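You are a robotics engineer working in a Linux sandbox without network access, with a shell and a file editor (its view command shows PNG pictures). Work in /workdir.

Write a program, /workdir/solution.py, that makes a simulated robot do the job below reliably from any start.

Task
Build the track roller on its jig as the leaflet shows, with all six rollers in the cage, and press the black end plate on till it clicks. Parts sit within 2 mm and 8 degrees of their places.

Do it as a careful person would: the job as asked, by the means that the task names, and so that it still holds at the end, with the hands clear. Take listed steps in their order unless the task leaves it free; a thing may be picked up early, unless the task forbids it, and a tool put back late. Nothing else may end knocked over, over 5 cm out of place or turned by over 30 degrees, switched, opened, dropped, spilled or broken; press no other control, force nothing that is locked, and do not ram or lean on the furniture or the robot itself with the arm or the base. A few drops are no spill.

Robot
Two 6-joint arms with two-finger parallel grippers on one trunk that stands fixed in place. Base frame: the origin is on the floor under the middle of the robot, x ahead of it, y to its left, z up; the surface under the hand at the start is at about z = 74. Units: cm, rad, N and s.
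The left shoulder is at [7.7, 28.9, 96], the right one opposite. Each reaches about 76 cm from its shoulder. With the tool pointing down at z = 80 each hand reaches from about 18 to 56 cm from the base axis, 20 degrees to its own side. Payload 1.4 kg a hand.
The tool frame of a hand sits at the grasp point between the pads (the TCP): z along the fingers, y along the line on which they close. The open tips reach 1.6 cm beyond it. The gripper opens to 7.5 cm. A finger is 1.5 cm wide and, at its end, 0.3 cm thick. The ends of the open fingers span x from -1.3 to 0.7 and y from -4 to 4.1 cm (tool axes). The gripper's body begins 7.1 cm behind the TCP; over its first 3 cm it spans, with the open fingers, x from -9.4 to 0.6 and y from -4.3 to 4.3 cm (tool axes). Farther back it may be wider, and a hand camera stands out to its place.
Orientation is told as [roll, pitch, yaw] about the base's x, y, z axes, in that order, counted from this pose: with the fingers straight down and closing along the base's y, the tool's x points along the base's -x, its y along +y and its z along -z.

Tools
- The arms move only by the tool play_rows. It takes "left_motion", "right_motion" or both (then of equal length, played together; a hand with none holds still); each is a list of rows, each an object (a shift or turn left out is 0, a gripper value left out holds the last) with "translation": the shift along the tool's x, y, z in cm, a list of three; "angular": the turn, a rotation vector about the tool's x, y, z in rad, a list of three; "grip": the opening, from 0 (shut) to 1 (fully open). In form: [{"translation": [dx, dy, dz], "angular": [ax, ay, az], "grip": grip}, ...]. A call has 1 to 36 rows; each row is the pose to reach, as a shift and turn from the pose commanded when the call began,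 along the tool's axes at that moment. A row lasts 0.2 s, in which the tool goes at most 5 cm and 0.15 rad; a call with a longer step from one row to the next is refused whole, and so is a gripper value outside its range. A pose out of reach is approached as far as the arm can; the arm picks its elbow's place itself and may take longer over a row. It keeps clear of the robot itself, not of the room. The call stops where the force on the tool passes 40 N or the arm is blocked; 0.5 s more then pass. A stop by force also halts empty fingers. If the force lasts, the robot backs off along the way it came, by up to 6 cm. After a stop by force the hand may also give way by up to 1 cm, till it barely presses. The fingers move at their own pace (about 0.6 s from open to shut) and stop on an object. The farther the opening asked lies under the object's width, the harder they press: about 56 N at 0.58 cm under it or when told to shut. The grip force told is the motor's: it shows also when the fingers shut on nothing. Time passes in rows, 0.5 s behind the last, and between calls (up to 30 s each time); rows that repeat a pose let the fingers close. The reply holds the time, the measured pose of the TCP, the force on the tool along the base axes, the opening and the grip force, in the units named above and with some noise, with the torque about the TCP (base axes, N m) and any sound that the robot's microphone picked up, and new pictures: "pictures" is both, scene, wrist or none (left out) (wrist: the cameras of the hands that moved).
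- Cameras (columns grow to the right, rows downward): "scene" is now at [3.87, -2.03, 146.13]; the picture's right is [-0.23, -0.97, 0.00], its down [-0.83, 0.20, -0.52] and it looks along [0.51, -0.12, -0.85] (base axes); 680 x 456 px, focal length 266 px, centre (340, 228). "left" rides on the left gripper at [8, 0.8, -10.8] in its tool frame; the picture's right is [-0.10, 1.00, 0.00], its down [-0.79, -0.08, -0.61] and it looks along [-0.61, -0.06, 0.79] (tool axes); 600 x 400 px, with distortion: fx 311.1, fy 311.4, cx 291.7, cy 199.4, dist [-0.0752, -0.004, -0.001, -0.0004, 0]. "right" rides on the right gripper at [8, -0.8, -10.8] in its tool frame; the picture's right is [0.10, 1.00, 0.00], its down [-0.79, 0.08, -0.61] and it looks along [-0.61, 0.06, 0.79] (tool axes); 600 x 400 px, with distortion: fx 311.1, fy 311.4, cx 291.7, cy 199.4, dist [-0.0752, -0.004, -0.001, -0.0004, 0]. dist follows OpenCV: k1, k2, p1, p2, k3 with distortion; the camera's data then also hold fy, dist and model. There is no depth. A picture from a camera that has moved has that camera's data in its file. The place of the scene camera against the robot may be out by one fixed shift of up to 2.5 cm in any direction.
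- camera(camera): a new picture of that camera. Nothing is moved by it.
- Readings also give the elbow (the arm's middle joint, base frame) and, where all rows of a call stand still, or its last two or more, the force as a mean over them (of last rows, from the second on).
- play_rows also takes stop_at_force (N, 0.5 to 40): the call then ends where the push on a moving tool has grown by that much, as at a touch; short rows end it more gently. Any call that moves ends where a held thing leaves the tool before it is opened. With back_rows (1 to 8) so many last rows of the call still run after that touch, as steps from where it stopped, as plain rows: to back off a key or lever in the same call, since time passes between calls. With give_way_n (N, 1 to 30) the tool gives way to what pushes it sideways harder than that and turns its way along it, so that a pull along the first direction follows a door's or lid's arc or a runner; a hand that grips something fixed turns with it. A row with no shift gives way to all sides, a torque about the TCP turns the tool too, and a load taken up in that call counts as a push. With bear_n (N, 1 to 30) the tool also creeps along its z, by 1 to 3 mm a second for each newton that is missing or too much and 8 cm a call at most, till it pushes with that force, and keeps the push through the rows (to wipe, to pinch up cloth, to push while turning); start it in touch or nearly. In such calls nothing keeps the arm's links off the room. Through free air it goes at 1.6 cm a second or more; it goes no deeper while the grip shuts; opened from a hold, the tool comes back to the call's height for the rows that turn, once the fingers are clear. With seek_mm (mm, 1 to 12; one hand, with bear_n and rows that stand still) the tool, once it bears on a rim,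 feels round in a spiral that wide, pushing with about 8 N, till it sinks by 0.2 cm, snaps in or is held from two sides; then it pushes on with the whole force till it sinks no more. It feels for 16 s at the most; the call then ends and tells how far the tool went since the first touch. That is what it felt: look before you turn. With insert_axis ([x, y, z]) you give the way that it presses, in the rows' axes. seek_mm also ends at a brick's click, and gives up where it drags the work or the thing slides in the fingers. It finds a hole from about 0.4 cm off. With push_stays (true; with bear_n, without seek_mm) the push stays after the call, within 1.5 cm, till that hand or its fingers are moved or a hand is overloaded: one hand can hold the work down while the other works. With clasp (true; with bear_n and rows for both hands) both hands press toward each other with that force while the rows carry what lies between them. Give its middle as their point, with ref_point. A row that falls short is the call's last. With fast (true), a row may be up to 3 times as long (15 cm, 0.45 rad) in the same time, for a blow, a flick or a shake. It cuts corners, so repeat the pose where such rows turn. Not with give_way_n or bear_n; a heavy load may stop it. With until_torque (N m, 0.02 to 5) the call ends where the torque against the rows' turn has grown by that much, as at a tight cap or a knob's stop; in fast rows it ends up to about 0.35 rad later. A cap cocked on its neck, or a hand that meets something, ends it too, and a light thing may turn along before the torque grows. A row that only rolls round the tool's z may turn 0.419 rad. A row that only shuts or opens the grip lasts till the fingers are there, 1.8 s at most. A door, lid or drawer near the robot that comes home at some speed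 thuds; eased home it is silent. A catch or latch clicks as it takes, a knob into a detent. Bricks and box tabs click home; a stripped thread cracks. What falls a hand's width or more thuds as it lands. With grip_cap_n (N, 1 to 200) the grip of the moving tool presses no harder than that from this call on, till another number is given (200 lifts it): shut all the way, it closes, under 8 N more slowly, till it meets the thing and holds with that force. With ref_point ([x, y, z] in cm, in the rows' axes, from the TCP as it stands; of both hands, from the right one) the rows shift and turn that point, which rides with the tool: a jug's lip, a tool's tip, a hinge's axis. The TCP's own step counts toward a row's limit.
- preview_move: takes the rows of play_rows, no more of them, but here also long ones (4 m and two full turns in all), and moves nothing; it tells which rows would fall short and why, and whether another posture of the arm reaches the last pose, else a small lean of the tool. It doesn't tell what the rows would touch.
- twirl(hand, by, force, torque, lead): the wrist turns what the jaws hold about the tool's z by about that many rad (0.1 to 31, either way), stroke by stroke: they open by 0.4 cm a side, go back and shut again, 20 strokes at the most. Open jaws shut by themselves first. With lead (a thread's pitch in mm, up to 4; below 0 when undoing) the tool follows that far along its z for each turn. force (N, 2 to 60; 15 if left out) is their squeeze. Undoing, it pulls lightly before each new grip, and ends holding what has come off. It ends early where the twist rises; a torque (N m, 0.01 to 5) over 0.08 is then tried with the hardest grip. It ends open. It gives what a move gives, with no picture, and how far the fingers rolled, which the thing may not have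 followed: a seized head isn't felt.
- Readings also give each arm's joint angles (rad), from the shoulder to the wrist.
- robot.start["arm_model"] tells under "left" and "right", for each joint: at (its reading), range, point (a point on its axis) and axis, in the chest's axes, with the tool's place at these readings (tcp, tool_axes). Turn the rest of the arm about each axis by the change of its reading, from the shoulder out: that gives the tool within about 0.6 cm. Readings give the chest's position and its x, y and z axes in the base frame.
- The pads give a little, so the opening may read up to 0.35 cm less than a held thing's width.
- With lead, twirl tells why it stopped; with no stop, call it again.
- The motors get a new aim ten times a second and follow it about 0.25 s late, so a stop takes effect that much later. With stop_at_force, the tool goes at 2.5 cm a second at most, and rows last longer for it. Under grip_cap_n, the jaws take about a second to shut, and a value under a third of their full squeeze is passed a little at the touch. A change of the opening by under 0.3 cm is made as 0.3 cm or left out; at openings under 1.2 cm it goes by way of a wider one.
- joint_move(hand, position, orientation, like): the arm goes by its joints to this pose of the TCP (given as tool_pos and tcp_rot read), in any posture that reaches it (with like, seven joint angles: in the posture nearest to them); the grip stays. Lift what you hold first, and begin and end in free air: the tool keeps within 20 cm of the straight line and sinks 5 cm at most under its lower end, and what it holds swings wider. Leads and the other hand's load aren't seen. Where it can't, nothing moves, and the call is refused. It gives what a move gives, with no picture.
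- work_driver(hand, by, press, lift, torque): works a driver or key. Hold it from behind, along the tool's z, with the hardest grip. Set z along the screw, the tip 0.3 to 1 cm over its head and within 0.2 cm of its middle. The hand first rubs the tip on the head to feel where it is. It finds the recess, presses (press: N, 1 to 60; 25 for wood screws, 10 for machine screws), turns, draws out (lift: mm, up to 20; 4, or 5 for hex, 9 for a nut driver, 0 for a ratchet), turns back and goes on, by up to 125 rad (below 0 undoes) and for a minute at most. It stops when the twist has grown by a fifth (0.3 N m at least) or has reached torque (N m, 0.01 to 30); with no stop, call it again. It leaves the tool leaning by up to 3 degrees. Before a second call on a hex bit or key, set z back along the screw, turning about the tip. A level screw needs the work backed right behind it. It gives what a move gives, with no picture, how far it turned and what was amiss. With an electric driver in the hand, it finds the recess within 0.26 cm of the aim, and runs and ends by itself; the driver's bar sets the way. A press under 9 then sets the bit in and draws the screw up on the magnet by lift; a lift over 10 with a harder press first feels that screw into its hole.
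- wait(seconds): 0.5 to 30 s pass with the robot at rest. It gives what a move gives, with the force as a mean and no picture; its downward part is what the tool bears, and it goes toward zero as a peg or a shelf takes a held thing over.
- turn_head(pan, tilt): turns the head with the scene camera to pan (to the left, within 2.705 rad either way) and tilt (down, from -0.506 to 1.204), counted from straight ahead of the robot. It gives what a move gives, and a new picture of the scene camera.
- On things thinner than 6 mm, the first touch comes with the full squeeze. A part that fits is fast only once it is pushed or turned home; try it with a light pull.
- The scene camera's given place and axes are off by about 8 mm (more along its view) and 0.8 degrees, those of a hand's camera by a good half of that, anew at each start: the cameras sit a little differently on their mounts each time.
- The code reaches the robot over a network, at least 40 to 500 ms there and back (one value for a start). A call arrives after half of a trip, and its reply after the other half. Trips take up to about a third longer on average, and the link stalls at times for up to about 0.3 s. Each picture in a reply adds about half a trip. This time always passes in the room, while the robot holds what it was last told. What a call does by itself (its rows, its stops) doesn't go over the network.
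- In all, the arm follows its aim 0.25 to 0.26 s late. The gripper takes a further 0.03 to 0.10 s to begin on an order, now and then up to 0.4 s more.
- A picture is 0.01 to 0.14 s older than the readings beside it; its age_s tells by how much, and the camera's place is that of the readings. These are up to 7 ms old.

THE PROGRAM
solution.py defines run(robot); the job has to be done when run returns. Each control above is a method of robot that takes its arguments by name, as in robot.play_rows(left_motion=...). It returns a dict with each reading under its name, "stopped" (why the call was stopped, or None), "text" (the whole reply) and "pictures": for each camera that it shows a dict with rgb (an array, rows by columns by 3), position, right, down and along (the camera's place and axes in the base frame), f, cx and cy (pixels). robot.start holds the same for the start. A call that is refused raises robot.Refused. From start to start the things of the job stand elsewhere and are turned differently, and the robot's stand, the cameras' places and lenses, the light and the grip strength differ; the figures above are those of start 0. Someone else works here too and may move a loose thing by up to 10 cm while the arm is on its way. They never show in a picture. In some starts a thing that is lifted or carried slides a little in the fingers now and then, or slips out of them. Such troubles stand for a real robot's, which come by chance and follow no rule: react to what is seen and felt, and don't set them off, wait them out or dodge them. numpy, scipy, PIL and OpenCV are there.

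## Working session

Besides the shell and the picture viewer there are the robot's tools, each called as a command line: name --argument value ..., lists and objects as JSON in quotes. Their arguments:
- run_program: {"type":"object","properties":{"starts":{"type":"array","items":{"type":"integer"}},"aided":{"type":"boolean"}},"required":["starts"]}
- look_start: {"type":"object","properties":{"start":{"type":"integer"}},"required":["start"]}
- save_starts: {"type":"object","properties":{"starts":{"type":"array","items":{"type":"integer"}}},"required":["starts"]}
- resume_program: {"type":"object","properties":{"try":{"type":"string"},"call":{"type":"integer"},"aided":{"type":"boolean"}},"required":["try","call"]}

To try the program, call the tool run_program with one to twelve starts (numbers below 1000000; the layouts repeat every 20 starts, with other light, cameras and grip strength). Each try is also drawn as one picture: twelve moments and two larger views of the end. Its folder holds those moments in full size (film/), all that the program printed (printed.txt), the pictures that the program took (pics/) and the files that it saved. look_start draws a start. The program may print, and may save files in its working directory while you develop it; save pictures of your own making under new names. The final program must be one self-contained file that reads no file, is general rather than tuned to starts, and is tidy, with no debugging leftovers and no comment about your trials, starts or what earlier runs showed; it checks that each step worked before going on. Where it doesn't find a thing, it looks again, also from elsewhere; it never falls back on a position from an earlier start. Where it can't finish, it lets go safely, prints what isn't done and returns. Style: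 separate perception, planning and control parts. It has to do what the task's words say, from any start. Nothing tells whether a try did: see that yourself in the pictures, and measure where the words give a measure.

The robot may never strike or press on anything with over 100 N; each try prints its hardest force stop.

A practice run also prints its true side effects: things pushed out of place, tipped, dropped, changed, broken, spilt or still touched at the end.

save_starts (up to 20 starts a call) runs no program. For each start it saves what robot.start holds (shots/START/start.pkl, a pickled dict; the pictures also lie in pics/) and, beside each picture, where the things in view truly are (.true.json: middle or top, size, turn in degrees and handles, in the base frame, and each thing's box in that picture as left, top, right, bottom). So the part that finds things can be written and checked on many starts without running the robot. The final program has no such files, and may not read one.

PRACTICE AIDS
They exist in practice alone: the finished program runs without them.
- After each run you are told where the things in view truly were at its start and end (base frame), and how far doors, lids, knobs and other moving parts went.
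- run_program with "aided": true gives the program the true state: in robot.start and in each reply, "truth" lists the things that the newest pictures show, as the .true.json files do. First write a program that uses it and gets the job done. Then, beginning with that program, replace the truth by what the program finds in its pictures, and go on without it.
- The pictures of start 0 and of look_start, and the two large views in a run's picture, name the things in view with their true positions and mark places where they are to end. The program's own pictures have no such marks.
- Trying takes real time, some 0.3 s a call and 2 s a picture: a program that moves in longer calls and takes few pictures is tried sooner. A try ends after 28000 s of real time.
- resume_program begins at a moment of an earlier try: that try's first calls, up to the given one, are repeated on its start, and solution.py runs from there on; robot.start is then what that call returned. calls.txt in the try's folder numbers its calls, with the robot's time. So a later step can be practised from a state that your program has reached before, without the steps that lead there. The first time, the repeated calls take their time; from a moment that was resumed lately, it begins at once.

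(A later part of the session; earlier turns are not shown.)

```bash
cd /workdir; cat src/f_plan.py
```

```text
# ======================================================================================
# Planning
# ======================================================================================

TILTS = np.radians([-33, -24, -12, 0, 8, 15, 22, 29, 36, 43, 50])
RIGHTING_TILTS = np.radians([(-25, 50), (-21, 53), (-17, 55)])
RISE = 2.5
WORK_OPENING, PRESS_FORCE = 3.0, 30


def hand_points(opening):
    """Points on the skin of the hand, in the tool's frame, densest at the fingertips. Given
    several openings, the fingers are there at each."""
    points = []
    for z in (TIP, 1.3, 1.0, 0.6, 0.1, -0.5, -1.2, -2.0, -2.7, -3.8, -4.7, -6.0):
        xs = np.linspace(finger_back(z), TIP_FRONT, 4 if z > 0 else 6)
        points += [(x, side * (gap / 2 + depth), z) for x, gap, side, depth
                   in product(xs, np.atleast_1d(opening), (1, -1), (0, finger_thickness(z)))]
    points += [(x, y, -7.1) for x in (-9.4, -6, -3, TIP_FRONT) for y in (-4.4, -2, 0, 2, 4.4)]
    points += [(x, y, z) for x, z in ((4, -10.1), (8, -10.1), (10.1, -12.2), (9, -15))
               for y in (-2.9, 0, 2.9)]
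    points += [(-4.4 + 3.5 * x, 3.5 * y, z) for x, y, _ in spoke(np.arange(8) * np.pi / 4)
               for z in (-13, -18, -23)]
    return np.array(points)


def skin(opening, load=None):
    """Points on the hand and on the part it holds, in the tool's frame."""
    return np.vstack([hand_points(opening)] + ([carry(load.pose, load.kind.skin)] if load else []))


def stand_off(model, tool, points):
    """How far the tool has to move out to pass the platform on its way up or down."""
    spots = model.on_base(tool[None], points)
    low = spots[spots[..., 2] < PLATFORM_TOP + 0.5]
    return float(np.max(PLATFORM + 2.3 - low[:, 0], initial=0))


def way_up(tools):
    """From where a hand comes down, for each cm of height: from straight above, or along
    its fingers if they lean far back, as they do to reach under something."""
    return np.where(tools[..., 2, :1] > 0.48, tools[..., :3, 2] / tools[..., 2, 2:3], Z)


def grasp_pose(kind, foot, yaw, tilt):
    """The tool pose(s) that hold a part whose underside is at foot."""
    yaw, tilt = np.broadcast_arrays(yaw, tilt)
    pad = 0.05 + 0.2 * np.clip(tilt / 0.5, -1, 1)
    if kind is FALLEN_ROLLER:
        pad = np.where(tilt <= RIGHTING_TILTS[-1, 0], 0.35, pad - 0.3)
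    ahead = TIP * np.sin(tilt) - pad * np.cos(tilt)
    below = TIP * np.cos(tilt) + np.maximum(TIP_FRONT * np.sin(tilt), TIP_BACK * np.sin(tilt))
    point = foot - ahead[..., None] * spoke(yaw) + (kind.grip_height + below)[..., None] * Z
    return hand_pose(point, yaw, tilt)


def grasp_yaws(kind, pose):
    """The turns of the hand at which the fingers may take a part."""
    if kind.facets:
        return heading_of(pose) + np.arange(kind.facets) * 2 * np.pi / kind.facets
    return np.radians(np.arange(0, 360, 10))


@dataclass
class Move:
    """A way to take a thing and put it down: the arm, its yaw and tilt at either end, and
    where the part is to be."""

    cost: float
    side: str = None
    take: tuple = None
    put: tuple = None
    goal: np.ndarray = None


class Planner:
    """Chooses arms, grasps and paths that keep clear of the bench's things. It shuns poses
    like those in failures."""

    TOO_COSTLY = 12.0

    def __init__(self, bench, models):
        self.bench, self.models = bench, models
        self.failures = {side: [] for side in models}

    def reach_cost(self, side, tools, rise):
        model = self.models[side]
        angles = model.angles(np.stack([tools, shift(rise * Z) @ tools]))
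        slack = model.kin.slack(angles).min(0)
        contorted = (0.5 * angles[0, :, 4] ** 2
                     + 5 * ramp(-angles[0, :, 1], 0.35, 0.55) * ramp(angles[0, :, 2], 1.9, 2.15))
        return np.where(slack > 0.035, 2 * np.exp(-np.abs(slack) / 0.12) + contorted, np.inf)

    def clearance(self, side, tools, points, without=None):
        """How far the points keep from known solids, and how far above unknown things.
        The robot itself insists on a gap at the platform."""
        spots = carried(tools, points)
        room = np.where(points[:, 2] < -3, spots[..., 2] - TABLE - 0.5, 9).min(1)
        for solid in self.bench.solids(without):
            near = solid.beyond(place_of(tools)) < 18
            if near.any():
                room[near] = np.minimum(room[near], solid.distance(spots[near]).min(1))
        for height in (0, 2.2):
            raised = shift(height * way_up(tools)) @ tools
            true, reckoned = off_platform(self.models[side].on_base(raised, points))
            gap = np.where(points[:, 2] < -4, 1.5, 0.9)
            room = np.minimum(room, np.minimum(true - 0.4, reckoned - gap).min(1))
        heights = self.bench.grid.lookup(self.bench.heights, spots)
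        return room, np.where(heights > 0, spots[..., 2] - TABLE - heights, 9).min(1)

    def sight_cost(self, side, tools, point, without=None):
        """Above zero where something stands between the camera and the point."""
        model = self.models[side]
        eyes = place_of(tools @ model.mount())
        rays = point + (eyes[:, None] - point) * np.linspace(0.1, 1, 25)[:, None]
        room = np.min([solid.distance(rays) for solid in self.bench.solids(without)]
                      + [off_platform(rays - model.origin) - 0.5], axis=0)
        return ramp(-room.min(1), -1.0, 0.0)

    def cost(self, side, tools, opening, without=None, rise=6.0, dip=3.5):
        """How awkward each pose is for an arm; infinite where it can't be taken. dip: how far
        the hand may go below the height that unknown things could have."""
        costs = self.reach_cost(side, tools, rise)
        able = np.isfinite(costs)
        if able.any():
            room, headroom = self.clearance(side, tools[able], hand_points(opening), without)
            cramped = 0.8 / (np.clip(room, 0, 2) + 0.1) + 2 * np.maximum(1.5 - headroom, 0)
            costs[able] += np.where((room > 0.12) & (headroom > -dip), cramped, np.inf)
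        for failed in self.failures[side]:
            alike = np.einsum("nij,ij->n", tools[:, :3, :3], failed[:3, :3]) > 1 + 2 * np.cos(0.4)
            costs += 2.0 * (alike & (apart(place_of(tools), place_of(failed)) < 3.5))
        return costs

    def grasp_costs(self, side, kind, pose, tilts, opening, without=None):
        """For each tilt, the least cost of holding a part at pose, and the yaw for it."""
        yaws = grasp_yaws(kind, pose)
        tools = grasp_pose(kind, place_of(pose), yaws, tilts[:, None]).reshape(-1, 4, 4)
        costs = self.cost(side, tools, opening, without)
        raised = shift(2 * Z) @ tools
        costs += 2 * self.sight_cost(side, raised, place_of(pose) + (kind.height + 1) * Z, without)
        if apart(place_of(pose), self.bench.axis) < 3:
            jig = invert(raised @ self.models[side].mount()) @ self.bench.jig
            costs += 3 * ramp(-jig[:, 1, 3] / jig[:, 2, 3], 0.38, 0.6)
        costs = costs.reshape(len(tilts), -1)
        return costs.min(1), yaws[costs.argmin(1)]

    def mounting(self, thing, last_side=None):
        """The best move of a part onto the jig. A roller is best seen with the hand upright."""
        kind = thing.kind
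        if kind is FALLEN_ROLLER or thing.askew:
            return Move(np.inf)
        goals = [seat @ shift(kind.fall * Z) for seat in self.bench.seats(kind)]
        dislike = np.where(TILTS < 0.55, 3 * np.tan(0.6 + np.clip(TILTS, 0, 0.55)) - 2, np.inf)
        return self.transfer(thing, goals, last_side, dislike if kind is ROLLER else 0)

    def transfer(self, thing, goals, last_side=None, dislike=0):
        """The best move of a thing to one of the goal poses. dislike: a cost for each tilt."""
        best, kind = Move(np.inf), thing.kind
        openings = [release_opening(kind)] + [kind.grip_width] * (kind is ROLLER)
        for side in self.models:
            take, take_yaws = self.grasp_costs(side, kind, thing.pose, TILTS, kind.opening, thing)
            take += 4 * (TILTS - 0.1) ** 2 + dislike + 0.5 * (side != last_side)
            for goal in goals if np.isfinite(take).any() else ():
                put, put_yaws = self.grasp_costs(side, kind, goal, TILTS, openings, thing)
                k = np.argmin(take + put)
                if take[k] + put[k] < best.cost:
                    best = Move(take[k] + put[k], side,
                                (take_yaws[k], TILTS[k]), (put_yaws[k], TILTS[k]), goal)
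        return best

    def righting(self, thing):
        """The best move that stands a fallen roller up, by tilting the hand that holds it."""
        best, (first, last) = Move(np.inf), RIGHTING_TILTS.T
        yaws = np.radians(np.arange(0, 360, 15))
        for side in self.models:
            take, take_yaws = self.grasp_costs(side, FALLEN_ROLLER,
                                               thing.pose, first, ROLLER.opening, thing)
            for k in np.flatnonzero(np.isfinite(take)):
                for spot in self.free_spots(thing, 16):
                    tools = righted_pose(first[k], spot, yaws, last[k])
                    put = (self.cost(side, tools, ROLLER.opening, thing)
                           + 0.03 * apart(spot, thing.foot))
                    if take[k] + put.min() < best.cost:
                        best = Move(take[k] + put.min(), side, (take_yaws[k], first[k]),
                                    (yaws[put.argmin()], last[k]), upright(spot))
        return best

    def free_spots(self, thing, count):
        """Places on the bare table, within easy reach, with the most room round them."""
        bench = self.bench
        cells = bench.grid.points(TABLE)[::8, ::8]
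        room = np.min([bench.distance_to((bench.heights > 0) | bench.scenery)[::8, ::8]]
                      + [solid.beyond(cells) for solid in bench.solids(thing)], axis=0)
        reach = np.min([np.abs(apart(cells, model.kin.base) - 38)
                        for model in self.models.values()], axis=0)
        fit = ((room > thing.kind.radius + 2.5) & (cells[..., 0] > PLATFORM + 10)
               & (apart(cells, bench.axis) > 11) & (bench.beyond_bay(cells) < -5))
        worth = (np.minimum(room, 8) - 0.5 * np.maximum(reach - 4, 0)
                 - 0.1 * apart(cells, thing.foot))
        spots = []
        for spot in cells[fit][np.argsort(-worth[fit])]:
            if len(spots) < count and all(apart(spot, other) > 4 for other in spots + [thing.foot]):
                spots.append(spot)
        return spots

    def relay(self, thing, last_side=None):
        """The best move to a free spot, from where the next one will be easier."""
        goals = []
        for spot in self.free_spots(thing, 16):
            shoulder = min((model.kin.base for model in self.models.values()),
                           key=lambda base: apart(base, spot))
            goals.append(upright(spot, np.arctan2(*(spot - shoulder)[1::-1])))
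        if thing.kind is FALLEN_ROLLER:
            goals.sort(key=lambda goal: min(
                self.grasp_costs(side, thing.kind, goal,
                                 RIGHTING_TILTS[:, 0], ROLLER.opening, thing)[0].min()
                for side in self.models))
        return self.transfer(thing, goals[:4], last_side)

    def rescue(self, thing):
        """The arm and tool pose that take a part across its level diameter, however it lies, so
        that a tilt of the hand will set it up. A roller may have to be pinched lengthwise
        instead, or with the edges of the fingers."""
        kind, pose = thing.part, thing.as_part.pose
        small = kind is ROLLER
        turns, tilts, bites, slides = grid_of(
            np.radians(np.arange(0, 360, 10)), np.radians(np.arange(-35, 56, 5)),
            (-0.2, 0, 0.2, 0.4, 0.7), (0, -0.35, 0.35) if small else 0)
        yaws = heading_of(pose) + turns
        axes = pose[:3, 2] @ hand_pose(0 * Z, yaws, tilts)[:, :3, :3]
        skew = np.abs(axes[:, 1])
        lengthwise = (np.abs(np.sin(turns)) > 0.99) & (skew > 0.5) & small
        upright_tilts = np.arctan2(-axes[:, 0], -axes[:, 2])
        dislike = np.select([skew < 0.12, lengthwise],
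                            [3 * (upright_tilts - 0.1) ** 2 + 20 * skew, 12], np.inf)
        dislike += (np.interp(bites, (-0.2, 0.2, 0.7), (30 if small else np.inf, 3, 0))
                    + 8 * np.abs(slides))
        grips = carry(pose, np.outer(np.where(lengthwise, kind.height / 2, kind.waist), Z))
        tools = (hand_pose(grips, yaws, tilts)
                 @ shift(np.outer(bites - TIP, Z) + np.outer(slides, X)))
        tools, dislike = tools[np.isfinite(dislike)], dislike[np.isfinite(dislike)]
        costs = {side: dislike + self.cost(side, tools, rescue_opening(kind), thing)
                 for side in self.models}
        return self.cheapest(dict.fromkeys(costs, tools), costs)

    def shoving(self, thing):
        """The arm, and the tool's first and last pose, for pushing a roller out of a tight
        spot with the shut fingertips; Nones if there is no way."""
        ways, lengths, sides, turns, tilts = grid_of(
            np.radians(np.arange(0, 360, 12)), (1.3, 3.0, 6.0), (0, -0.5, 0.5, -0.9, 0.9),
            np.arange(4) * np.pi / 2, np.radians([-20, 0, 29]))
        ahead, foot = spoke(ways), self.bench.ground(thing.middle)
        if thing.part is not ROLLER or thing.middle[2] > foot[2] + 1.5:
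            return None, None
        track = foot + 0.3 * Z + np.linspace(0, 1, 9)[:, None, None] * lengths[:, None] * ahead
        room = np.min([solid.beyond(track)
                       for solid in self.bench.solids(thing) if solid.top > foot[2]], axis=0)
        free = room.min(0) > min(room[0, 0], 1.0) - 0.1
        dislike = (3 * np.maximum(3 - room[-1], 0) + 0.3 * lengths
                   + 3 * np.abs(sides) + 4 * (tilts - 0.1) ** 2)
        tools = (hand_pose(foot + sides[:, None] * np.cross(Z, ahead), ways + turns, tilts)
                 @ shift(-TIP * Z))
        tools = shift(np.outer(0.35 + TIP_FRONT * np.abs(np.sin(tilts)), Z)) @ tools
        strokes = (shift(np.linspace(-1.9, lengths - 1.2, 5)[..., None] * ahead) @ tools)[:, free]
        costs = {side: dislike[free]
                 + np.max([self.cost(side, poses, 0, thing) for poses in strokes], axis=0)
                 for side in self.models}
        return self.cheapest(dict.fromkeys(costs, strokes[[0, -1]].swapaxes(0, 1)), costs)

    def unloading(self, side, load):
        """The tool pose that puts the held part on a free spot, as upright as may be; or None."""
        yaws, tilts = grid_of(np.radians(np.arange(0, 360, 20)),
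                              np.radians(np.arange(-70, 76, 2.5)))
        tools = hand_pose(0 * Z, yaws, tilts)
        parts = tools @ load.pose
        hand, part = (carried(*points)[..., 2].min(1) for points in (
            (tools, hand_points(FULL_OPENING)), (parts, load.kind.skin)))
        falls = np.maximum(part - hand + np.where(np.abs(tilts - 0.15) < 0.7, 0.15, 0.9), 0)
        leans = np.arccos(np.clip(parts[:, 2, 2], -1, 1))
        if load.kind is ROLLER:
            leans = np.minimum(leans, np.abs(leans - np.pi / 2) + 0.5)
        dislike = 10 * leans + 30 * np.maximum(leans - 1.15, 0) + 3 * falls
        tools = shift(np.outer(falls - part, Z) - place_of(parts) * (X + Y)) @ tools
        likely = dislike < dislike.min() + 4
        spots = self.free_spots(Thing(load.kind, upright(self.bench.axis)), 12)
        if not spots:
            return None
        tools = np.vstack([shift(spot) @ tools[likely] for spot in spots])
        costs = (np.tile(dislike[likely], len(spots))
                 + self.cost(side, tools, rescue_opening(load.kind)))
        return self.cheapest({side: tools}, {side: costs})[1]

    def over_work(self, height, last_side=None, angle=0.0):
        """The arm and upright tool pose with the fingertips about the jig's axis, at a height
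        over the table, from which the hand can still turn by angle."""
        yaws = np.radians(np.arange(0, 360, 10))
        tools = hand_pose(self.bench.axis + (height + TIP) * Z, yaws, 0 * yaws)
        costs = {side: 0.5 * (side != last_side)
                 + np.max([self.cost(side, shift(0.6 * Z) @ tools @ turn(2, -turned), WORK_OPENING)
                           for turned in (0, angle)], axis=0)
                 for side in self.models}
        return self.cheapest(dict.fromkeys(costs, tools), costs)

    @staticmethod
    def cheapest(tools, costs):
        """The arm and pose of the least cost; Nones if no arm can take any."""
        least, side = min((costs[side].min(initial=np.inf), side) for side in costs)
        return (side, tools[side][costs[side].argmin()]) if np.isfinite(least) else (None, None)

    def sweep(self):
        """Points whose close views cover the job's part of the bench, the nearest first."""
        points = carry(self.bench.jig, [(x, y, 0) for x in (-20, -7, 9) for y in (-17, 0, 17)])
        points[:, 0] = np.maximum(points[:, 0], PLATFORM + 5)
        return [point + 5 * Z for point in points]

    def aimed(self, side, point, yaws, tilts, aims):
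        """Tool poses in which the point lies at aims, given in the camera's frame."""
        return hand_pose(point, yaws, tilts) @ shift(-carry(self.models[side].mount(), aims))

    def viewpoint(self, point, reach, last_side=None, without=None, avoid=()):
        """The arm and tool pose for a steep, close look at what is within reach of a point, not
        from the places in avoid."""
        yaws, tilts, slopes, ranges = grid_of(
            np.radians(np.arange(0, 360, 15)), np.radians(np.arange(-25, 51, 12.5)),
            (-0.3, -0.17), max(17.5, 2.2 * reach) + np.array([0, 3.5, 7.5]))
        tools, costs = {}, {}
        for side, model in self.models.items():
            tools[side] = self.aimed(side, point, yaws, tilts,
                                     ranges[:, None] * (Z + np.outer(slopes, Y)))
            eyes = place_of(tools[side] @ model.mount())
            costs[side] = (self.cost(side, tools[side], FULL_OPENING, None, RISE, 0) + 0.15 * ranges
                           + 3 * apart(eyes, point) / np.maximum(eyes[:, 2] - point[2], 1)
                           + 8 * self.sight_cost(side, tools[side], point, without)
                           + sum(4 * ramp(-np.linalg.norm(eyes - eye, axis=1), -12, -4)
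                                 for eye in avoid)
                           + 1.5 * (side != last_side))
        return self.cheapest(tools, costs)

    def tour(self, side, count, rng):
        """Tool poses from which the arm's camera sees the jig in many different ways."""
        yaws, tilts, across, down, ranges = rng.uniform(
            (-np.pi, -0.4, -0.35, -0.38, 18), (np.pi, 0.6, 0.35, -0.25, 27), (4000, 5)).T
        aims = unit(np.c_[across, down, np.ones_like(down)]) * ranges[:, None]
        tools = self.aimed(side, self.bench.axis + Z, yaws, tilts, aims)
        tools = tools[self.reach_cost(side, tools, RISE) < 1.5]
        room, headroom = self.clearance(side, tools, hand_points(FULL_OPENING))
        tools = tools[(room > 3.0) & (headroom > 3.5) & (tools[:, 2, 3] > TABLE + 9)][:count]
        return tools[np.argsort(self.models[side].angles(tools)[:, 5])]

    def route(self, side, start, end, opening, load=None):
        """Joint rows from start to end, lifted over whatever is between. load: the part
        that rides with the tool."""
        model, bench = self.models[side], self.bench
        first, last = model.tool(start), model.tool(end)
        count = int(max(np.abs(end - start).max() / 0.07,
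                        1.2 * np.linalg.norm(place_of(last - first)) / 2.2)) + 2
        angles = np.linspace(start, end, count)
        tools = np.array([model.tool(row) for row in angles])
        points = skin(opening, load)
        spots = carried(tools, points)
        tallest = max([kind.height for kind in PARTS
                       if bench.missing(kind) - (load is not None and kind is load.kind)] + [2.0])
        heights = bench.grid.lookup(ndimage.maximum_filter(bench.heights, 11), spots)
        roof = TABLE + np.maximum(heights, tallest)
        roof[model.on_base(tools, points)[..., 0].min(0) < PLATFORM + 1.9] = PLATFORM_TOP + 0.8
        roof += 2.5 if load is None else 1.4
        for solid in bench.solids():
            roof = np.where(solid.beyond(spots) < 2.0, np.maximum(roof, solid.top + 2.5), roof)
        needed = np.maximum(roof - spots[..., 2], 0).max(1)
        steps = np.abs(np.arange(count) - np.arange(count)[:, None])
        lifts = (needed - 1.0 * np.maximum(steps - 1, 0)).max(1)
        up, down = (np.arange(0, lifts[k], 1.0) for k in (0, -1))
        path = np.vstack([shift(np.outer(up, Z)) @ first, shift(np.outer(lifts, Z)) @ tools,
                          shift(np.outer(down[::-1], Z)) @ last])
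        return list(np.clip(model.angles(path), *(model.kin.limits + [0.01, -0.01]).T))[1:]


def release_opening(kind):
    return kind.grip_width + 0.6 if kind is ROLLER else kind.opening


def rescue_opening(kind):
    return min(2 * kind.radius + 2.0, FULL_OPENING)


def righted_pose(first_tilt, spot, yaw, tilt):
    """The tool pose(s) that stand a fallen roller, taken at first_tilt, on its edge at spot."""
    middle = carry(invert(grasp_pose(FALLEN_ROLLER, 0 * Z, 0.0, first_tilt)), ROLLER.radius * Z)
    lean = np.pi / 2 - (tilt - first_tilt)
    height = ROLLER.height / 2 * np.cos(lean) + ROLLER.radius * np.sin(lean)
    return hand_pose(spot + height * Z + 0 * spoke(yaw), yaw, tilt) @ shift(-middle)
```

```bash
cd /workdir; ls runs | tail -14; cat dev.py; cat dev_drop.py; cat ev.py; cat src/a_geometry.py | sed -n 1,40p
```

```text
037_start1260
037_start414
038_start1302
038_start1303
038_start1307
038_start1308
038_start1310
038_start1311
038_start1312
038_start1313
038_start1314
038_start1318
038_start1319
038_start1330

import pickle, time, traceback
np.set_printoptions(precision=2,suppress=True,linewidth=170)
class Log:
    def __init__(s,robot):
        s.r=robot; s.start=robot.start; s.Refused=robot.Refused; s.n=0; s.log=[(0,'start',{},s.strip(robot.start))]; s.lines=[]
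    def strip(s,d):
        d=dict(d); d['pictures']={c:{k:(cv2.imencode('.png',v,[cv2.IMWRITE_PNG_COMPRESSION,1])[1] if k=='rgb' else v) for k,v in p.items()} for c,p in (d.get('pictures') or {}).items()}; d['tag']=None; return d
    def __getattr__(s,n):
        def f(*a,**kw):
            s.n+=1; d=getattr(s.r,n)(*a,**kw); s.log.append((s.n,n,kw,s.strip(d)))
            if d.get('stopped'): dbg('STOPPED',d['stopped'])
            return d
        return f
def fmt(a):
    if isinstance(a,(float,np.floating)): return '%.2f'%a
    if isinstance(a,(list,tuple)): return '['+' '.join(fmt(x) for x in a)+']'
    if isinstance(a,np.ndarray): return '['+' '.join('%.1f'%x for x in a.ravel())+']'
    return str(a)
def dbg(*a,**kw):
    d=LOG.log[-1][3]
    if 'fits' in kw: d.setdefault('fits',[]).extend(kw.pop('fits'))
    d.update(kw)
    if a: LOG.lines.append('%d '%LOG.n+' '.join(fmt(x) for x in a))
job_run=run
def run(robot):
    global LOG
    LOG=Log(robot)
    try: job_run(LOG)
    except Exception: dbg(traceback.format_exc()); print(traceback.format_exc()[-600:])
    finally:
        pickle.dump(LOG.log,open('log.pkl','wb')); open('dbg.txt','w').write('\n'.join(LOG.lines)+'\n')

real_insert=Handler.insert
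DROPS={}
def insert(self,move):
    hand,kind=self.hand,self.hand.load.kind
    if not DROPS:
        DROPS['rng']=rng=np.random.default_rng(int(abs(sum(LOG.start['left_tool_pos'])*1000+sum(LOG.start['right_tool_pos'])*77700)))
        DROPS['todo']=PLAN(rng)
    rng=DROPS['rng']; key=(kind.name,6-self.bench.missing(ROLLER) if kind is ROLLER else 0)
    if key not in DROPS['todo']: return real_insert(self,move)
    DROPS['todo'].remove(key)
    goal=upright(place_of(move.goal),move.put[0])
    off=rng.uniform(0.2,1.2 if kind is ROLLER else 1.6)*spoke(rng.uniform(0,6.3))+(TABLE+kind.entry+rng.uniform(0.7,3.0)-goal[2,3])*Z
    self.mover.approach(shift(off)@goal@invert(hand.load.pose))
    load=hand.load; dbg('DROPPED',kind.name,off); hand.open(kind.opening); hand.rise(2.0); hand.move_fingers(0); hand.load=load
    raise Mishap('test drop')
Handler.insert=insert
def PLAN(rng): return [('inner race',0),('cage',0),('tyre',0),('end plate',0)]+[('roller',int(k)) for k in rng.permutation(6)[:2]]
# usage: ev.py runprefix : condensed events
import sys,glob,re
for r in sorted(glob.glob(f'/workdir/runs/{sys.argv[1]}*')):
    print('==',r.split('/')[-1],open(r+'/printed.txt').read().strip()[-200:])
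    for l in open(r+'/dbg.txt'):
        if re.search(sys.argv[2] if len(sys.argv)>2 else 'MISHAP|STOP|felt|Trace|Error|down',l): print('  ',l.rstrip()[:int(sys.argv[3]) if len(sys.argv)>3 else 150])
"""Builds the track roller on its jig: race, cage, tyre, six rollers, end plate.

Lengths are in cm and angles in rad. Poses are 4 x 4 matrices. The room's frame is
the base frame, tied to the jig, so that both arms and all cameras agree on it.
"""
from copy import copy
from dataclasses import dataclass
from functools import cached_property, partial
from itertools import product

import cv2
import numpy as np
from scipy import ndimage
from scipy.optimize import least_squares
from scipy.spatial.transform import Rotation

# ======================================================================================
# Geometry
# ======================================================================================

X, Y, Z = np.eye(3)
TABLE = 74.0
FINGERS_DOWN = np.diag([-1.0, 1.0, -1.0, 1.0])


def shift(offset):
    """The pose(s) that shift by offset."""
    offset = np.asarray(offset, float)
    pose = np.zeros(offset.shape[:-1] + (4, 4)) + np.eye(4)
    pose[..., :3, 3] = offset
    return pose


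def turn(axis, angle):
    """The pose(s) that turn about coordinate axis 0, 1 or 2."""
    angle = np.asarray(angle, float)
    pose = np.zeros(angle.shape + (4, 4)) + np.eye(4)
    i, j = (axis + 1) % 3, (axis + 2) % 3
    pose[..., i, i] = pose[..., j, j] = np.cos(angle)
    pose[..., j, i] = np.sin(angle)
```

```bash
cd /workdir; cat src/d_parts.py; cat src/e2_close.py
```

```text
# ======================================================================================
# Perception: the parts
# ======================================================================================

# A part's frame lies in the middle of its underside, with z along its axis. The cage's
# x points at a pocket.


def either_way(make_edge):
    """An edge whose background is unknown: it may show in brightness or in hue."""
    return np.vstack([make_edge(LIGHT, 0), make_edge(COOL, 0)])


def race_outline(eye):
    return np.vstack([either_way(lambda *look: ring_edge(eye, 2.585, 0.48, "all", *look, 60)),
                      ring_edge(eye, 2.59, 0.02, "near", LIGHT, 0, 40),
                      ring_edge(eye, 0.49, 3.65, "all", LIGHT, 1, 40)])


PRONGS = turn(2, (np.arange(6) + 0.5) * np.pi / 3)
PRONG_WAIST = np.array([(2.15, 0.38, 1.45), (2.15, -0.38, 1.45), (1.25, 0, 1.45)])
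PRONG_TIP = np.array([(2.1, 0.25, 1.8), (2.1, -0.25, 1.8), (1.42, 0, 1.8)])


def cage_outline(eye):
    edges = [ring_edge(eye, 1.1, 0.3, "near", COOL, -1, 36),
             ring_edge(eye, 1.1, 0, "far", COOL, -1, 36),
             ring_edge(eye, 2.24, 0, "near", COOL, 1), ring_edge(eye, 2.24, 0.28, "far", COOL, 1)]
    for waist, tip in zip(carried(PRONGS, PRONG_WAIST), carried(PRONGS, PRONG_TIP)):
        for k in range(3):
            out = np.cross(Z, tip[k] - tip[k - 1])
            edges += [line_edge(tip[k - 1], tip[k], out, LIGHT, 0, 2),
                      line_edge(waist[k] - 1.1 * Z, waist[k],
                                np.cross(Z, eye - waist[k]), LIGHT, 0, 3)]
            if k != 1:
                edges.append(line_edge(waist[k - 1], waist[k], out, LIGHT, 0, 2))
    return np.vstack(edges)


def prong_tips_outline(_eye):
    """What shows of the cage inside the tyre."""
    return np.vstack([line_edge(tip[2], tip[k], tip[k] - tip[1 - k], LIGHT, 0, 4)
                      for tip in carried(PRONGS, PRONG_TIP) for k in (0, 1)])


def tyre_outline(eye):
    return np.vstack([either_way(lambda *look: ring_edge(eye, 2.89, 2.32, "all", *look, 60)),
                      either_way(lambda *look: ring_edge(eye, 2.34, 2.29, "all", *look, 48))])


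def end_plate_outline(eye):
    return np.vstack([ring_edge(eye, 1.5, 0.8, "all", LIGHT, 1),
                      ring_edge(eye, 1.7, 0.8, "all", LIGHT, -1),
                      ring_edge(eye, 2.58, 0.78, "far", LIGHT, 0),
                      ring_edge(eye, 2.58, 0.02, "near", LIGHT, 0)])


def roller_outline(eye):
    """The bevel round the top. At a slant, its near side shows as a bright band."""
    if np.hypot(*eye[:2]) < 0.3 * eye[2]:
        return either_way(lambda *look: ring_edge(eye, 0.59, 1.9, "all", *look, 24))
    return np.vstack([either_way(lambda *look: ring_edge(eye, 0.6, 1.9, "far", *look, 24)),
                      ring_edge(eye, 0.6, 1.9, "near", LIGHT, -1, 24),
                      ring_edge(eye, 0.5, 2.0, "near", LIGHT, 0, 24)])


@dataclass(frozen=True)
class Kind:
    """A kind of part: its shape, how it is held, and how high it sits on the jig.

    body: its tubes (inner and outer radius, foot, top). rims: the circles (radius, height)
    that show as edges. grip_height: of the fingertips over its underside. waist: where on
    its axis it is gripped when it lies askew. facets: in how many equal steps round it the
    fingers may take hold (0 for anywhere). entry: the height at which its underside may
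    first meet the work on the jig. fall: from how high it is let go there.
    """

    name: str
    outline: object
    body: tuple
    grip_width: float
    grip_height: float
    opening: float
    rims: tuple = ()
    waist: float = 0.0
    facets: int = 0
    entry: float = 0.0
    seat: float = 0.0
    fall: float = -0.1

    @property
    def radius(self):
        return max(tube[1] for tube in self.body)

    @property
    def height(self):
        return max(tube[3] for tube in self.body)

    @property
    def core(self):
        """The body, a little shrunk, so that it doesn't hide its own edges."""
        return tuple((inner + 0.1 * (inner > 0), outer - 0.1, foot + 0.08, top - 0.08)
                     for inner, outer, foot, top in self.body)

    @property
    def bulk(self):
        """Tubes that are mostly filled with the part's stuff."""
        return ((1.2, 2.15, 0, 1.4),) if self.outline is cage_outline else self.core

    @property
    def corners(self):
        return [(outer, z) for _, outer, foot, top in self.body for z in (foot, top)]

    @property
    def skin(self):
        """Points on the part's rims and in its walls."""
        walls = [((inner + outer) / 2, (foot + top) / 2) for inner, outer, foot, top in self.body]
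        return np.vstack([radius * spoke(np.arange(12) * np.pi / 6) + z * Z
                          for radius, z in self.corners + walls])

    def contour(self, eye):
        """An outline that holds from every side."""
        return np.vstack([ring_edge(eye, radius, z, "all", LIGHT, 0, int(60 * radius))
                          for radius, z in self.rims]
                         + [wall_edges(eye, outer, foot, top, LIGHT, 0, int(10 * (top - foot)))
                            for _, outer, foot, top in self.body])


RACE = Kind("inner race", race_outline, body=((0, 2.6, 0, 0.5), (0, 1.0, 0, 2.9), (0, 0.8, 0, 3.7)),
            rims=((2.6, 0), (2.6, 0.5), (1.0, 0.5), (1.0, 2.9), (0.8, 3.7), (0.49, 3.7), (0.49, 0)),
            grip_width=2.0, grip_height=1.3, opening=4.4, waist=0.25, entry=3.9, seat=2.0)
CAGE = Kind("cage", cage_outline, body=((1.1, 2.25, 0, 0.3), (2.25, 2.25, 0, 1.8)),
            rims=((2.25, 0), (2.25, 0.3), (1.1, 0), (1.1, 0.3)),
            grip_width=4.3, grip_height=0.65, opening=6.0,
            waist=0.25, facets=6, entry=5.7, seat=2.5)
TYRE = Kind("tyre", tyre_outline, body=((2.33, 2.95, 0, 2.35),),
            rims=((2.93, 0), (2.93, 2.35), (2.33, 0), (2.33, 2.35)),
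            grip_width=5.9, grip_height=0.9, opening=7.5, waist=1.3, entry=4.5, seat=2.5)
ROLLER = Kind("roller", roller_outline, body=((0, 0.6, 0, 2.0),), rims=((0.6, 0.05), (0.6, 1.95)),
              grip_width=1.2, grip_height=1.2, opening=2.7,
              waist=1.55, entry=4.9, seat=2.8, fall=1.05)
FALLEN_ROLLER = Kind("fallen roller", None, body=((0, 1.1, 0, 1.2),),
                     grip_width=1.2, grip_height=0.2, opening=2.7, facets=2)
END_PLATE = Kind("end plate", end_plate_outline, body=((0.85, 2.6, 0, 0.8),),
                 rims=((2.6, 0), (2.6, 0.8), (0.85, 0), (0.85, 0.8), (1.5, 0.8), (1.7, 0.8)),
                 grip_width=5.2, grip_height=0.15, opening=6.9, waist=0.4, entry=5.7, seat=4.9)
PARTS = (RACE, CAGE, TYRE, ROLLER, END_PLATE)
PITCH_RADIUS = 1.66


@dataclass(eq=False)
class Thing:
    """A part on the bench or on the jig. A fallen roller's x lies along its axis.

    score: how much it looks like such a part. sure: it has been seen from close by.
    """

    kind: Kind
    pose: np.ndarray
    score: float = 1.0
    sure: bool = False

    @property
    def foot(self):
        return place_of(self.pose)

    @property
    def middle(self):
        return carry(self.pose, self.kind.height / 2 * Z)

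    @property
    def askew(self):
        return lean_of(self.pose) > 0.15

    @property
    def part(self):
        """The kind of part it is, however it lies."""
        return ROLLER if self.kind is FALLEN_ROLLER else self.kind

    @property
    def as_part(self):
        """The thing as a part of that kind, with z along its axis."""
        if self.kind is not FALLEN_ROLLER:
            return self
        end = self.pose @ shift([-ROLLER.height / 2, 0, ROLLER.radius])
        return Thing(ROLLER, end @ turn(1, np.pi / 2))

    @property
    def claim(self):
        """Its claim to its spot. Bits of the larger parts may look like rollers."""
        return 2.0 if self.sure else min(self.score, 0.62 if self.part is ROLLER else 1.0)


# ======================================================================================
# Perception: close looks
# ======================================================================================

LEAST_SUPPORT = {RACE: 0.45, CAGE: 0.35, TYRE: 0.35, ROLLER: 0.3, END_PLATE: 0.6}
LEAST_SUPPORT_ON_JIG = {RACE: 0.5, CAGE: 0.45, TYRE: 0.52, ROLLER: 0.4, END_PLATE: 0.6}


def bodies(things, drift=np.eye(4)):
    return [tubes(drift @ thing.pose, thing.kind.body) for thing in things]


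def fit_part(view, kind, guess, spread, reach=0.0, heights=(0.0,), blockers=()):
    fitter = OutlineFitter(view, kind.outline, kind.core, blockers)
    return fitter.fit(guess, spread, reach, heights, (3, 2, 2, 2))


def locate(view, kind, guess, blockers=(), turns=(0.0,)):
    """Fits a part that stands near guess, starting from each of the turns."""
    spread = [0.8, 0.8, 0.01, 0.003, 0.003, 0.1 if kind is CAGE else 1e-4]
    fit = max((fit_part(view, kind, guess @ turn(2, angle), spread, 0.8, blockers=blockers)
               for angle in turns), key=lambda fit: fit.support)
    dbg('locate', kind.name, fit.support, fit.seen, 10 * step_between(guess, fit.pose)[:3], fits=[(kind.name, fit.pose)]) #dbg
    return Fit(upright(place_of(fit.pose), heading_of(fit.pose)), fit.support, fit.seen)


def shows_part(fit, kind, share=1.0):
    return fit.support > share * LEAST_SUPPORT[kind] and fit.seen > 0.3


def round_top(view, channel, roller, radii=(0.1, 0.25, 0.36)):
    """A channel's values on circles at the height of a roller's top."""
    points = np.multiply.outer(radii, spoke(np.arange(24) * np.pi / 12)) + ROLLER.height * Z
    return view.sample(channel, view.pixels(carry(roller, points)))


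def has_plain_top(view, roller, steel):
    """Whether there is an even face of steel where the roller's top would be."""
    light, steel = (round_top(view, channel, roller) for channel in (view.light, steel))
    return light.std() < 0.15 * (light.mean() + 0.2) and steel.mean() > 0.75


def stands_alone(view, roller):
    return round_top(view, view.mirror, roller, (0.75, 0.88)).mean() < 0.42


def without_bolts(view, jig):
    """The view with no metal at the jig's bolts, so that a roller beside one stands alone."""
    view, mirror = copy(view), view.mirror.copy()
    for bolt in carry(jig, WASHERS) * (X + Y) + (PLATE_TOP + ROLLER.height) * Z:
        rim = view.pixels(bolt + 0.8 * spoke(np.arange(16) * np.pi / 8))
        if view.shows(rim).all():
            cv2.fillConvexPoly(mirror, np.rint(rim).astype(np.int32), 0)
    view.mirror = mirror
    return view


def recognise(view, bench, thing, reach):
    """The part, exactly placed, if the view shows it within reach of where it was; or None."""
    kind, view = thing.part, without_bolts(view, bench.jig)
    above = TopView([view], thing.foot, reach + 5, 0.1 if kind is ROLLER else 0.2)
    scores = above.likeness(kind)
    if kind is ROLLER:
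        scores = np.maximum(scores, above.lone_disc(thing.foot[2] - TABLE + kind.height))
    peaks = above.peaks(kind, scores * (apart(above.grid.xy, thing.foot) < reach), 0.4)
    dbg('recognise', kind.name, thing.foot, thing.score, [(p.score, p.foot - thing.foot) for p in peaks]) #dbg
    if not peaks:
        return None
    best = min(peaks, key=lambda peak: apart(peak.foot, thing.foot) - 3 * peak.score)
    foot = bench.ground(best.foot)
    fallen = spot_fallen_roller(view, foot) if kind is ROLLER else None
    if fallen is not None and off_bolts(bench.jig, place_of(fallen)) > 1.1:
        return Thing(FALLEN_ROLLER, fallen, sure=True)
    fit = locate(view, kind, upright(foot), bodies(bench.built) + [tubes(bench.jig, JIG_BODY)],
                 np.radians([0, 15, 30, -15] if kind is CAGE else [0]))
    if kind is ROLLER and not (has_plain_top(view, fit.pose, view.mirror)
                               and stands_alone(view, fit.pose)
                               and off_bolts(bench.jig, place_of(fit.pose)) > 0.9):
        return None
    return Thing(kind, fit.pose, sure=True) if shows_part(fit, kind) else None


def relocate(view, bench, thing):
    """A known part's pose in the terms of the view, or None if it has gone. Where the view
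    can't tell, the pose stands."""
    top = thing.foot + thing.kind.height * Z
    if not in_sight(view, top[None], view.blockers[1:] + bodies(bench.built))[0]:
        return thing.pose
    if thing.kind is FALLEN_ROLLER:
        pose = spot_fallen_roller(view, thing.foot)
        if pose is not None and apart(place_of(pose), thing.foot) < 0.8:
            return pose @ turn(2, np.pi * ((invert(thing.pose) @ pose)[0, 0] < 0))
        spine = carry(thing.pose, np.linspace(-0.7 * X, 0.7 * X, 8) + ROLLER.radius * Z)
        return thing.pose if view.sample(view.mirror, view.pixels(spine)).mean() > 0.5 else None
    fit = locate(view, thing.kind, thing.pose, bodies(bench.built))
    return fit.pose if shows_part(fit, thing.kind, 0.75) else None


def triangulate(view, seen, known):
    """A part seen at a slant lies somewhere along the line of sight: where that passes closest
    to the point at which the part is known to stand."""
    sight = unit(carry(seen, Z) - view.eye)
    return shift((known - place_of(seen)) @ sight * sight) @ seen


def sight_jig(view, bench, blockers=()):
    """How the jig shows in a close view; None if it doesn't."""
    fit = OutlineFitter(view, jig_outline, JIG_BODY, bodies(bench.built) + list(blockers)).fit(
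        bench.jig, [0.25, 0.25, 0.2, 0.01, 0.01, 0.01], 0.5, windows=(4, 3, 2, 2))
    dbg(fits=[('jig', fit.pose)]) #dbg
    if fit.seen > 0.3: dbg('jig', fit.support, fit.seen, step_between(bench.jig, fit.pose) * [10, 10, 10, 57, 57, 57]) #dbg
    return fit if fit.support > 0.55 and fit.seen > 0.3 else None


def sight_load(view, kind, guess, loose, blockers=()):
    """The held part's pose, or None if it doesn't show. It is looked for close to guess first.
    loose: it may have slid between the fingers."""
    small, spin = kind is ROLLER, 0.03 if kind is CAGE else 1e-4
    snug = [0.15, 0.06, 0.02, 0.004, 0.004, spin]
    slid = [0.3, 0.04, 0.15, 0.006, 0.01 if small else 0.03, spin]
    shifted = [guess @ swivel(kind.grip_height * Z, turn(1, swing)) @ shift(height * Z)
               for swing, height in product((-0.12, 0, 0.12), (-0.4, 0, 0.4))]
    for starts, spread, reach, share in (([guess], slid if loose else snug, 0.25, 1.0),
                                         ([guess] if small else shifted, slid, 0.7, 1.25)):
        fit = max((fit_part(view, kind, start, spread, reach, blockers=blockers)
                   for start in starts),
                  key=lambda fit: fit.support)
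        dbg('load', fit.support, fit.seen, step_between(guess, fit.pose) * [10, 10, 10, 57, 57, 57], reach, fits=[(kind.name, fit.pose)]) #dbg
        if (shows_part(fit, kind, share)
                and (not small or round_top(view, view.mirror, fit.pose).mean() > 0.65)):
            return fit.pose
    return None


def sight_tyre(view, jig, blockers):
    """How far the seated tyre lies off the jig's axis."""
    seat = jig @ shift(TYRE.seat * Z)
    fit = fit_part(view, TYRE, seat, [0.1, 0.1, 0.01, 0.002, 0.002, 1e-4], 0.2, blockers=blockers)
    dbg('gap', fit.support, 10 * (place_of(fit.pose) - place_of(seat)), fits=[('tyre', fit.pose)]) #dbg
    return (place_of(fit.pose) - place_of(seat)) * shows_part(fit, TYRE)


def cage_turn(start, end):
    """The least angle that turns a cage's pockets from one pose to the other."""
    return wrap(heading_of(invert(start) @ end), np.pi / 3)


def sight_cage(view, jig, bench, blockers=()):
    """By what angle the cage in the tyre has turned; 0 if the view doesn't tell."""
    drift, fits = jig @ invert(bench.jig), []
    around = [thing for thing in bench.built if thing.kind is not CAGE]
    for angle in np.radians(np.arange(-24, 31, 6)):
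        turned = drift @ swivel(bench.axis, turn(2, angle))
        hiding = bodies(around, turned) + list(blockers)
        fitter = OutlineFitter(view, prong_tips_outline, (), hiding)
        fits.append(fitter.fit(turned @ bench.cage.pose, [0.05, 0.05, 0.01, 0.002, 0.002, 0.1],
                               windows=(3, 2, 2)))
    fit = max(fits, key=lambda fit: fit.support * min(fit.seen, 0.7))
    angle = cage_turn(drift @ bench.cage.pose, fit.pose)
    dbg('turned', fit.support, fit.seen, 57.3 * angle) #dbg
    return angle if fit.support > 0.62 and fit.seen > 0.6 else 0.0


def sight_work(view, bench, kind, seats):
    """The part that a steep view, tied to the jig, shows at or over one of the seats; or None."""
    spread = [0.1, 0.1, 0.2, 0.03, 0.03, 0.1 if kind is CAGE else 1e-4]
    around = bodies(thing for thing in bench.built if thing.kind is not ROLLER)
    best, found = LEAST_SUPPORT_ON_JIG[kind], None
    for seat in seats:
        for height in np.array([0, 0.6, 1.0]) * (kind.entry - kind.seat):
            fit = fit_part(view, kind, seat @ shift(height * Z), spread, 0.2, blockers=around)
            solid = kind is not ROLLER or has_plain_top(view, fit.pose, view.steel)
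            if solid: dbg('work', kind.name, height, fit.support, fit.seen, step_between(seat, fit.pose) * [10, 10, 10, 57, 57, 57]) #dbg
            worth = fit.support - 0.12 * (height > 0)
            if solid and fit.seen > 0.3 and worth > best:
                best, found = worth, Thing(kind, fit.pose, sure=True)
    if found: dbg(fits=[(kind.name, found.pose)]) #dbg
    return found


def is_seated(thing, seats):
    """Whether a part on the jig is down on one of the seats, as near as a view can tell."""
    seat = min(seats, key=lambda seat: apart(place_of(seat), thing.foot))
    turned = thing.kind is CAGE and abs(cage_turn(seat, thing.pose)) > 0.11
    proud = thing.foot[2] - seat[2, 3] > 0.6
    return not (turned or proud or apart(place_of(seat), thing.foot) > 0.35)
```

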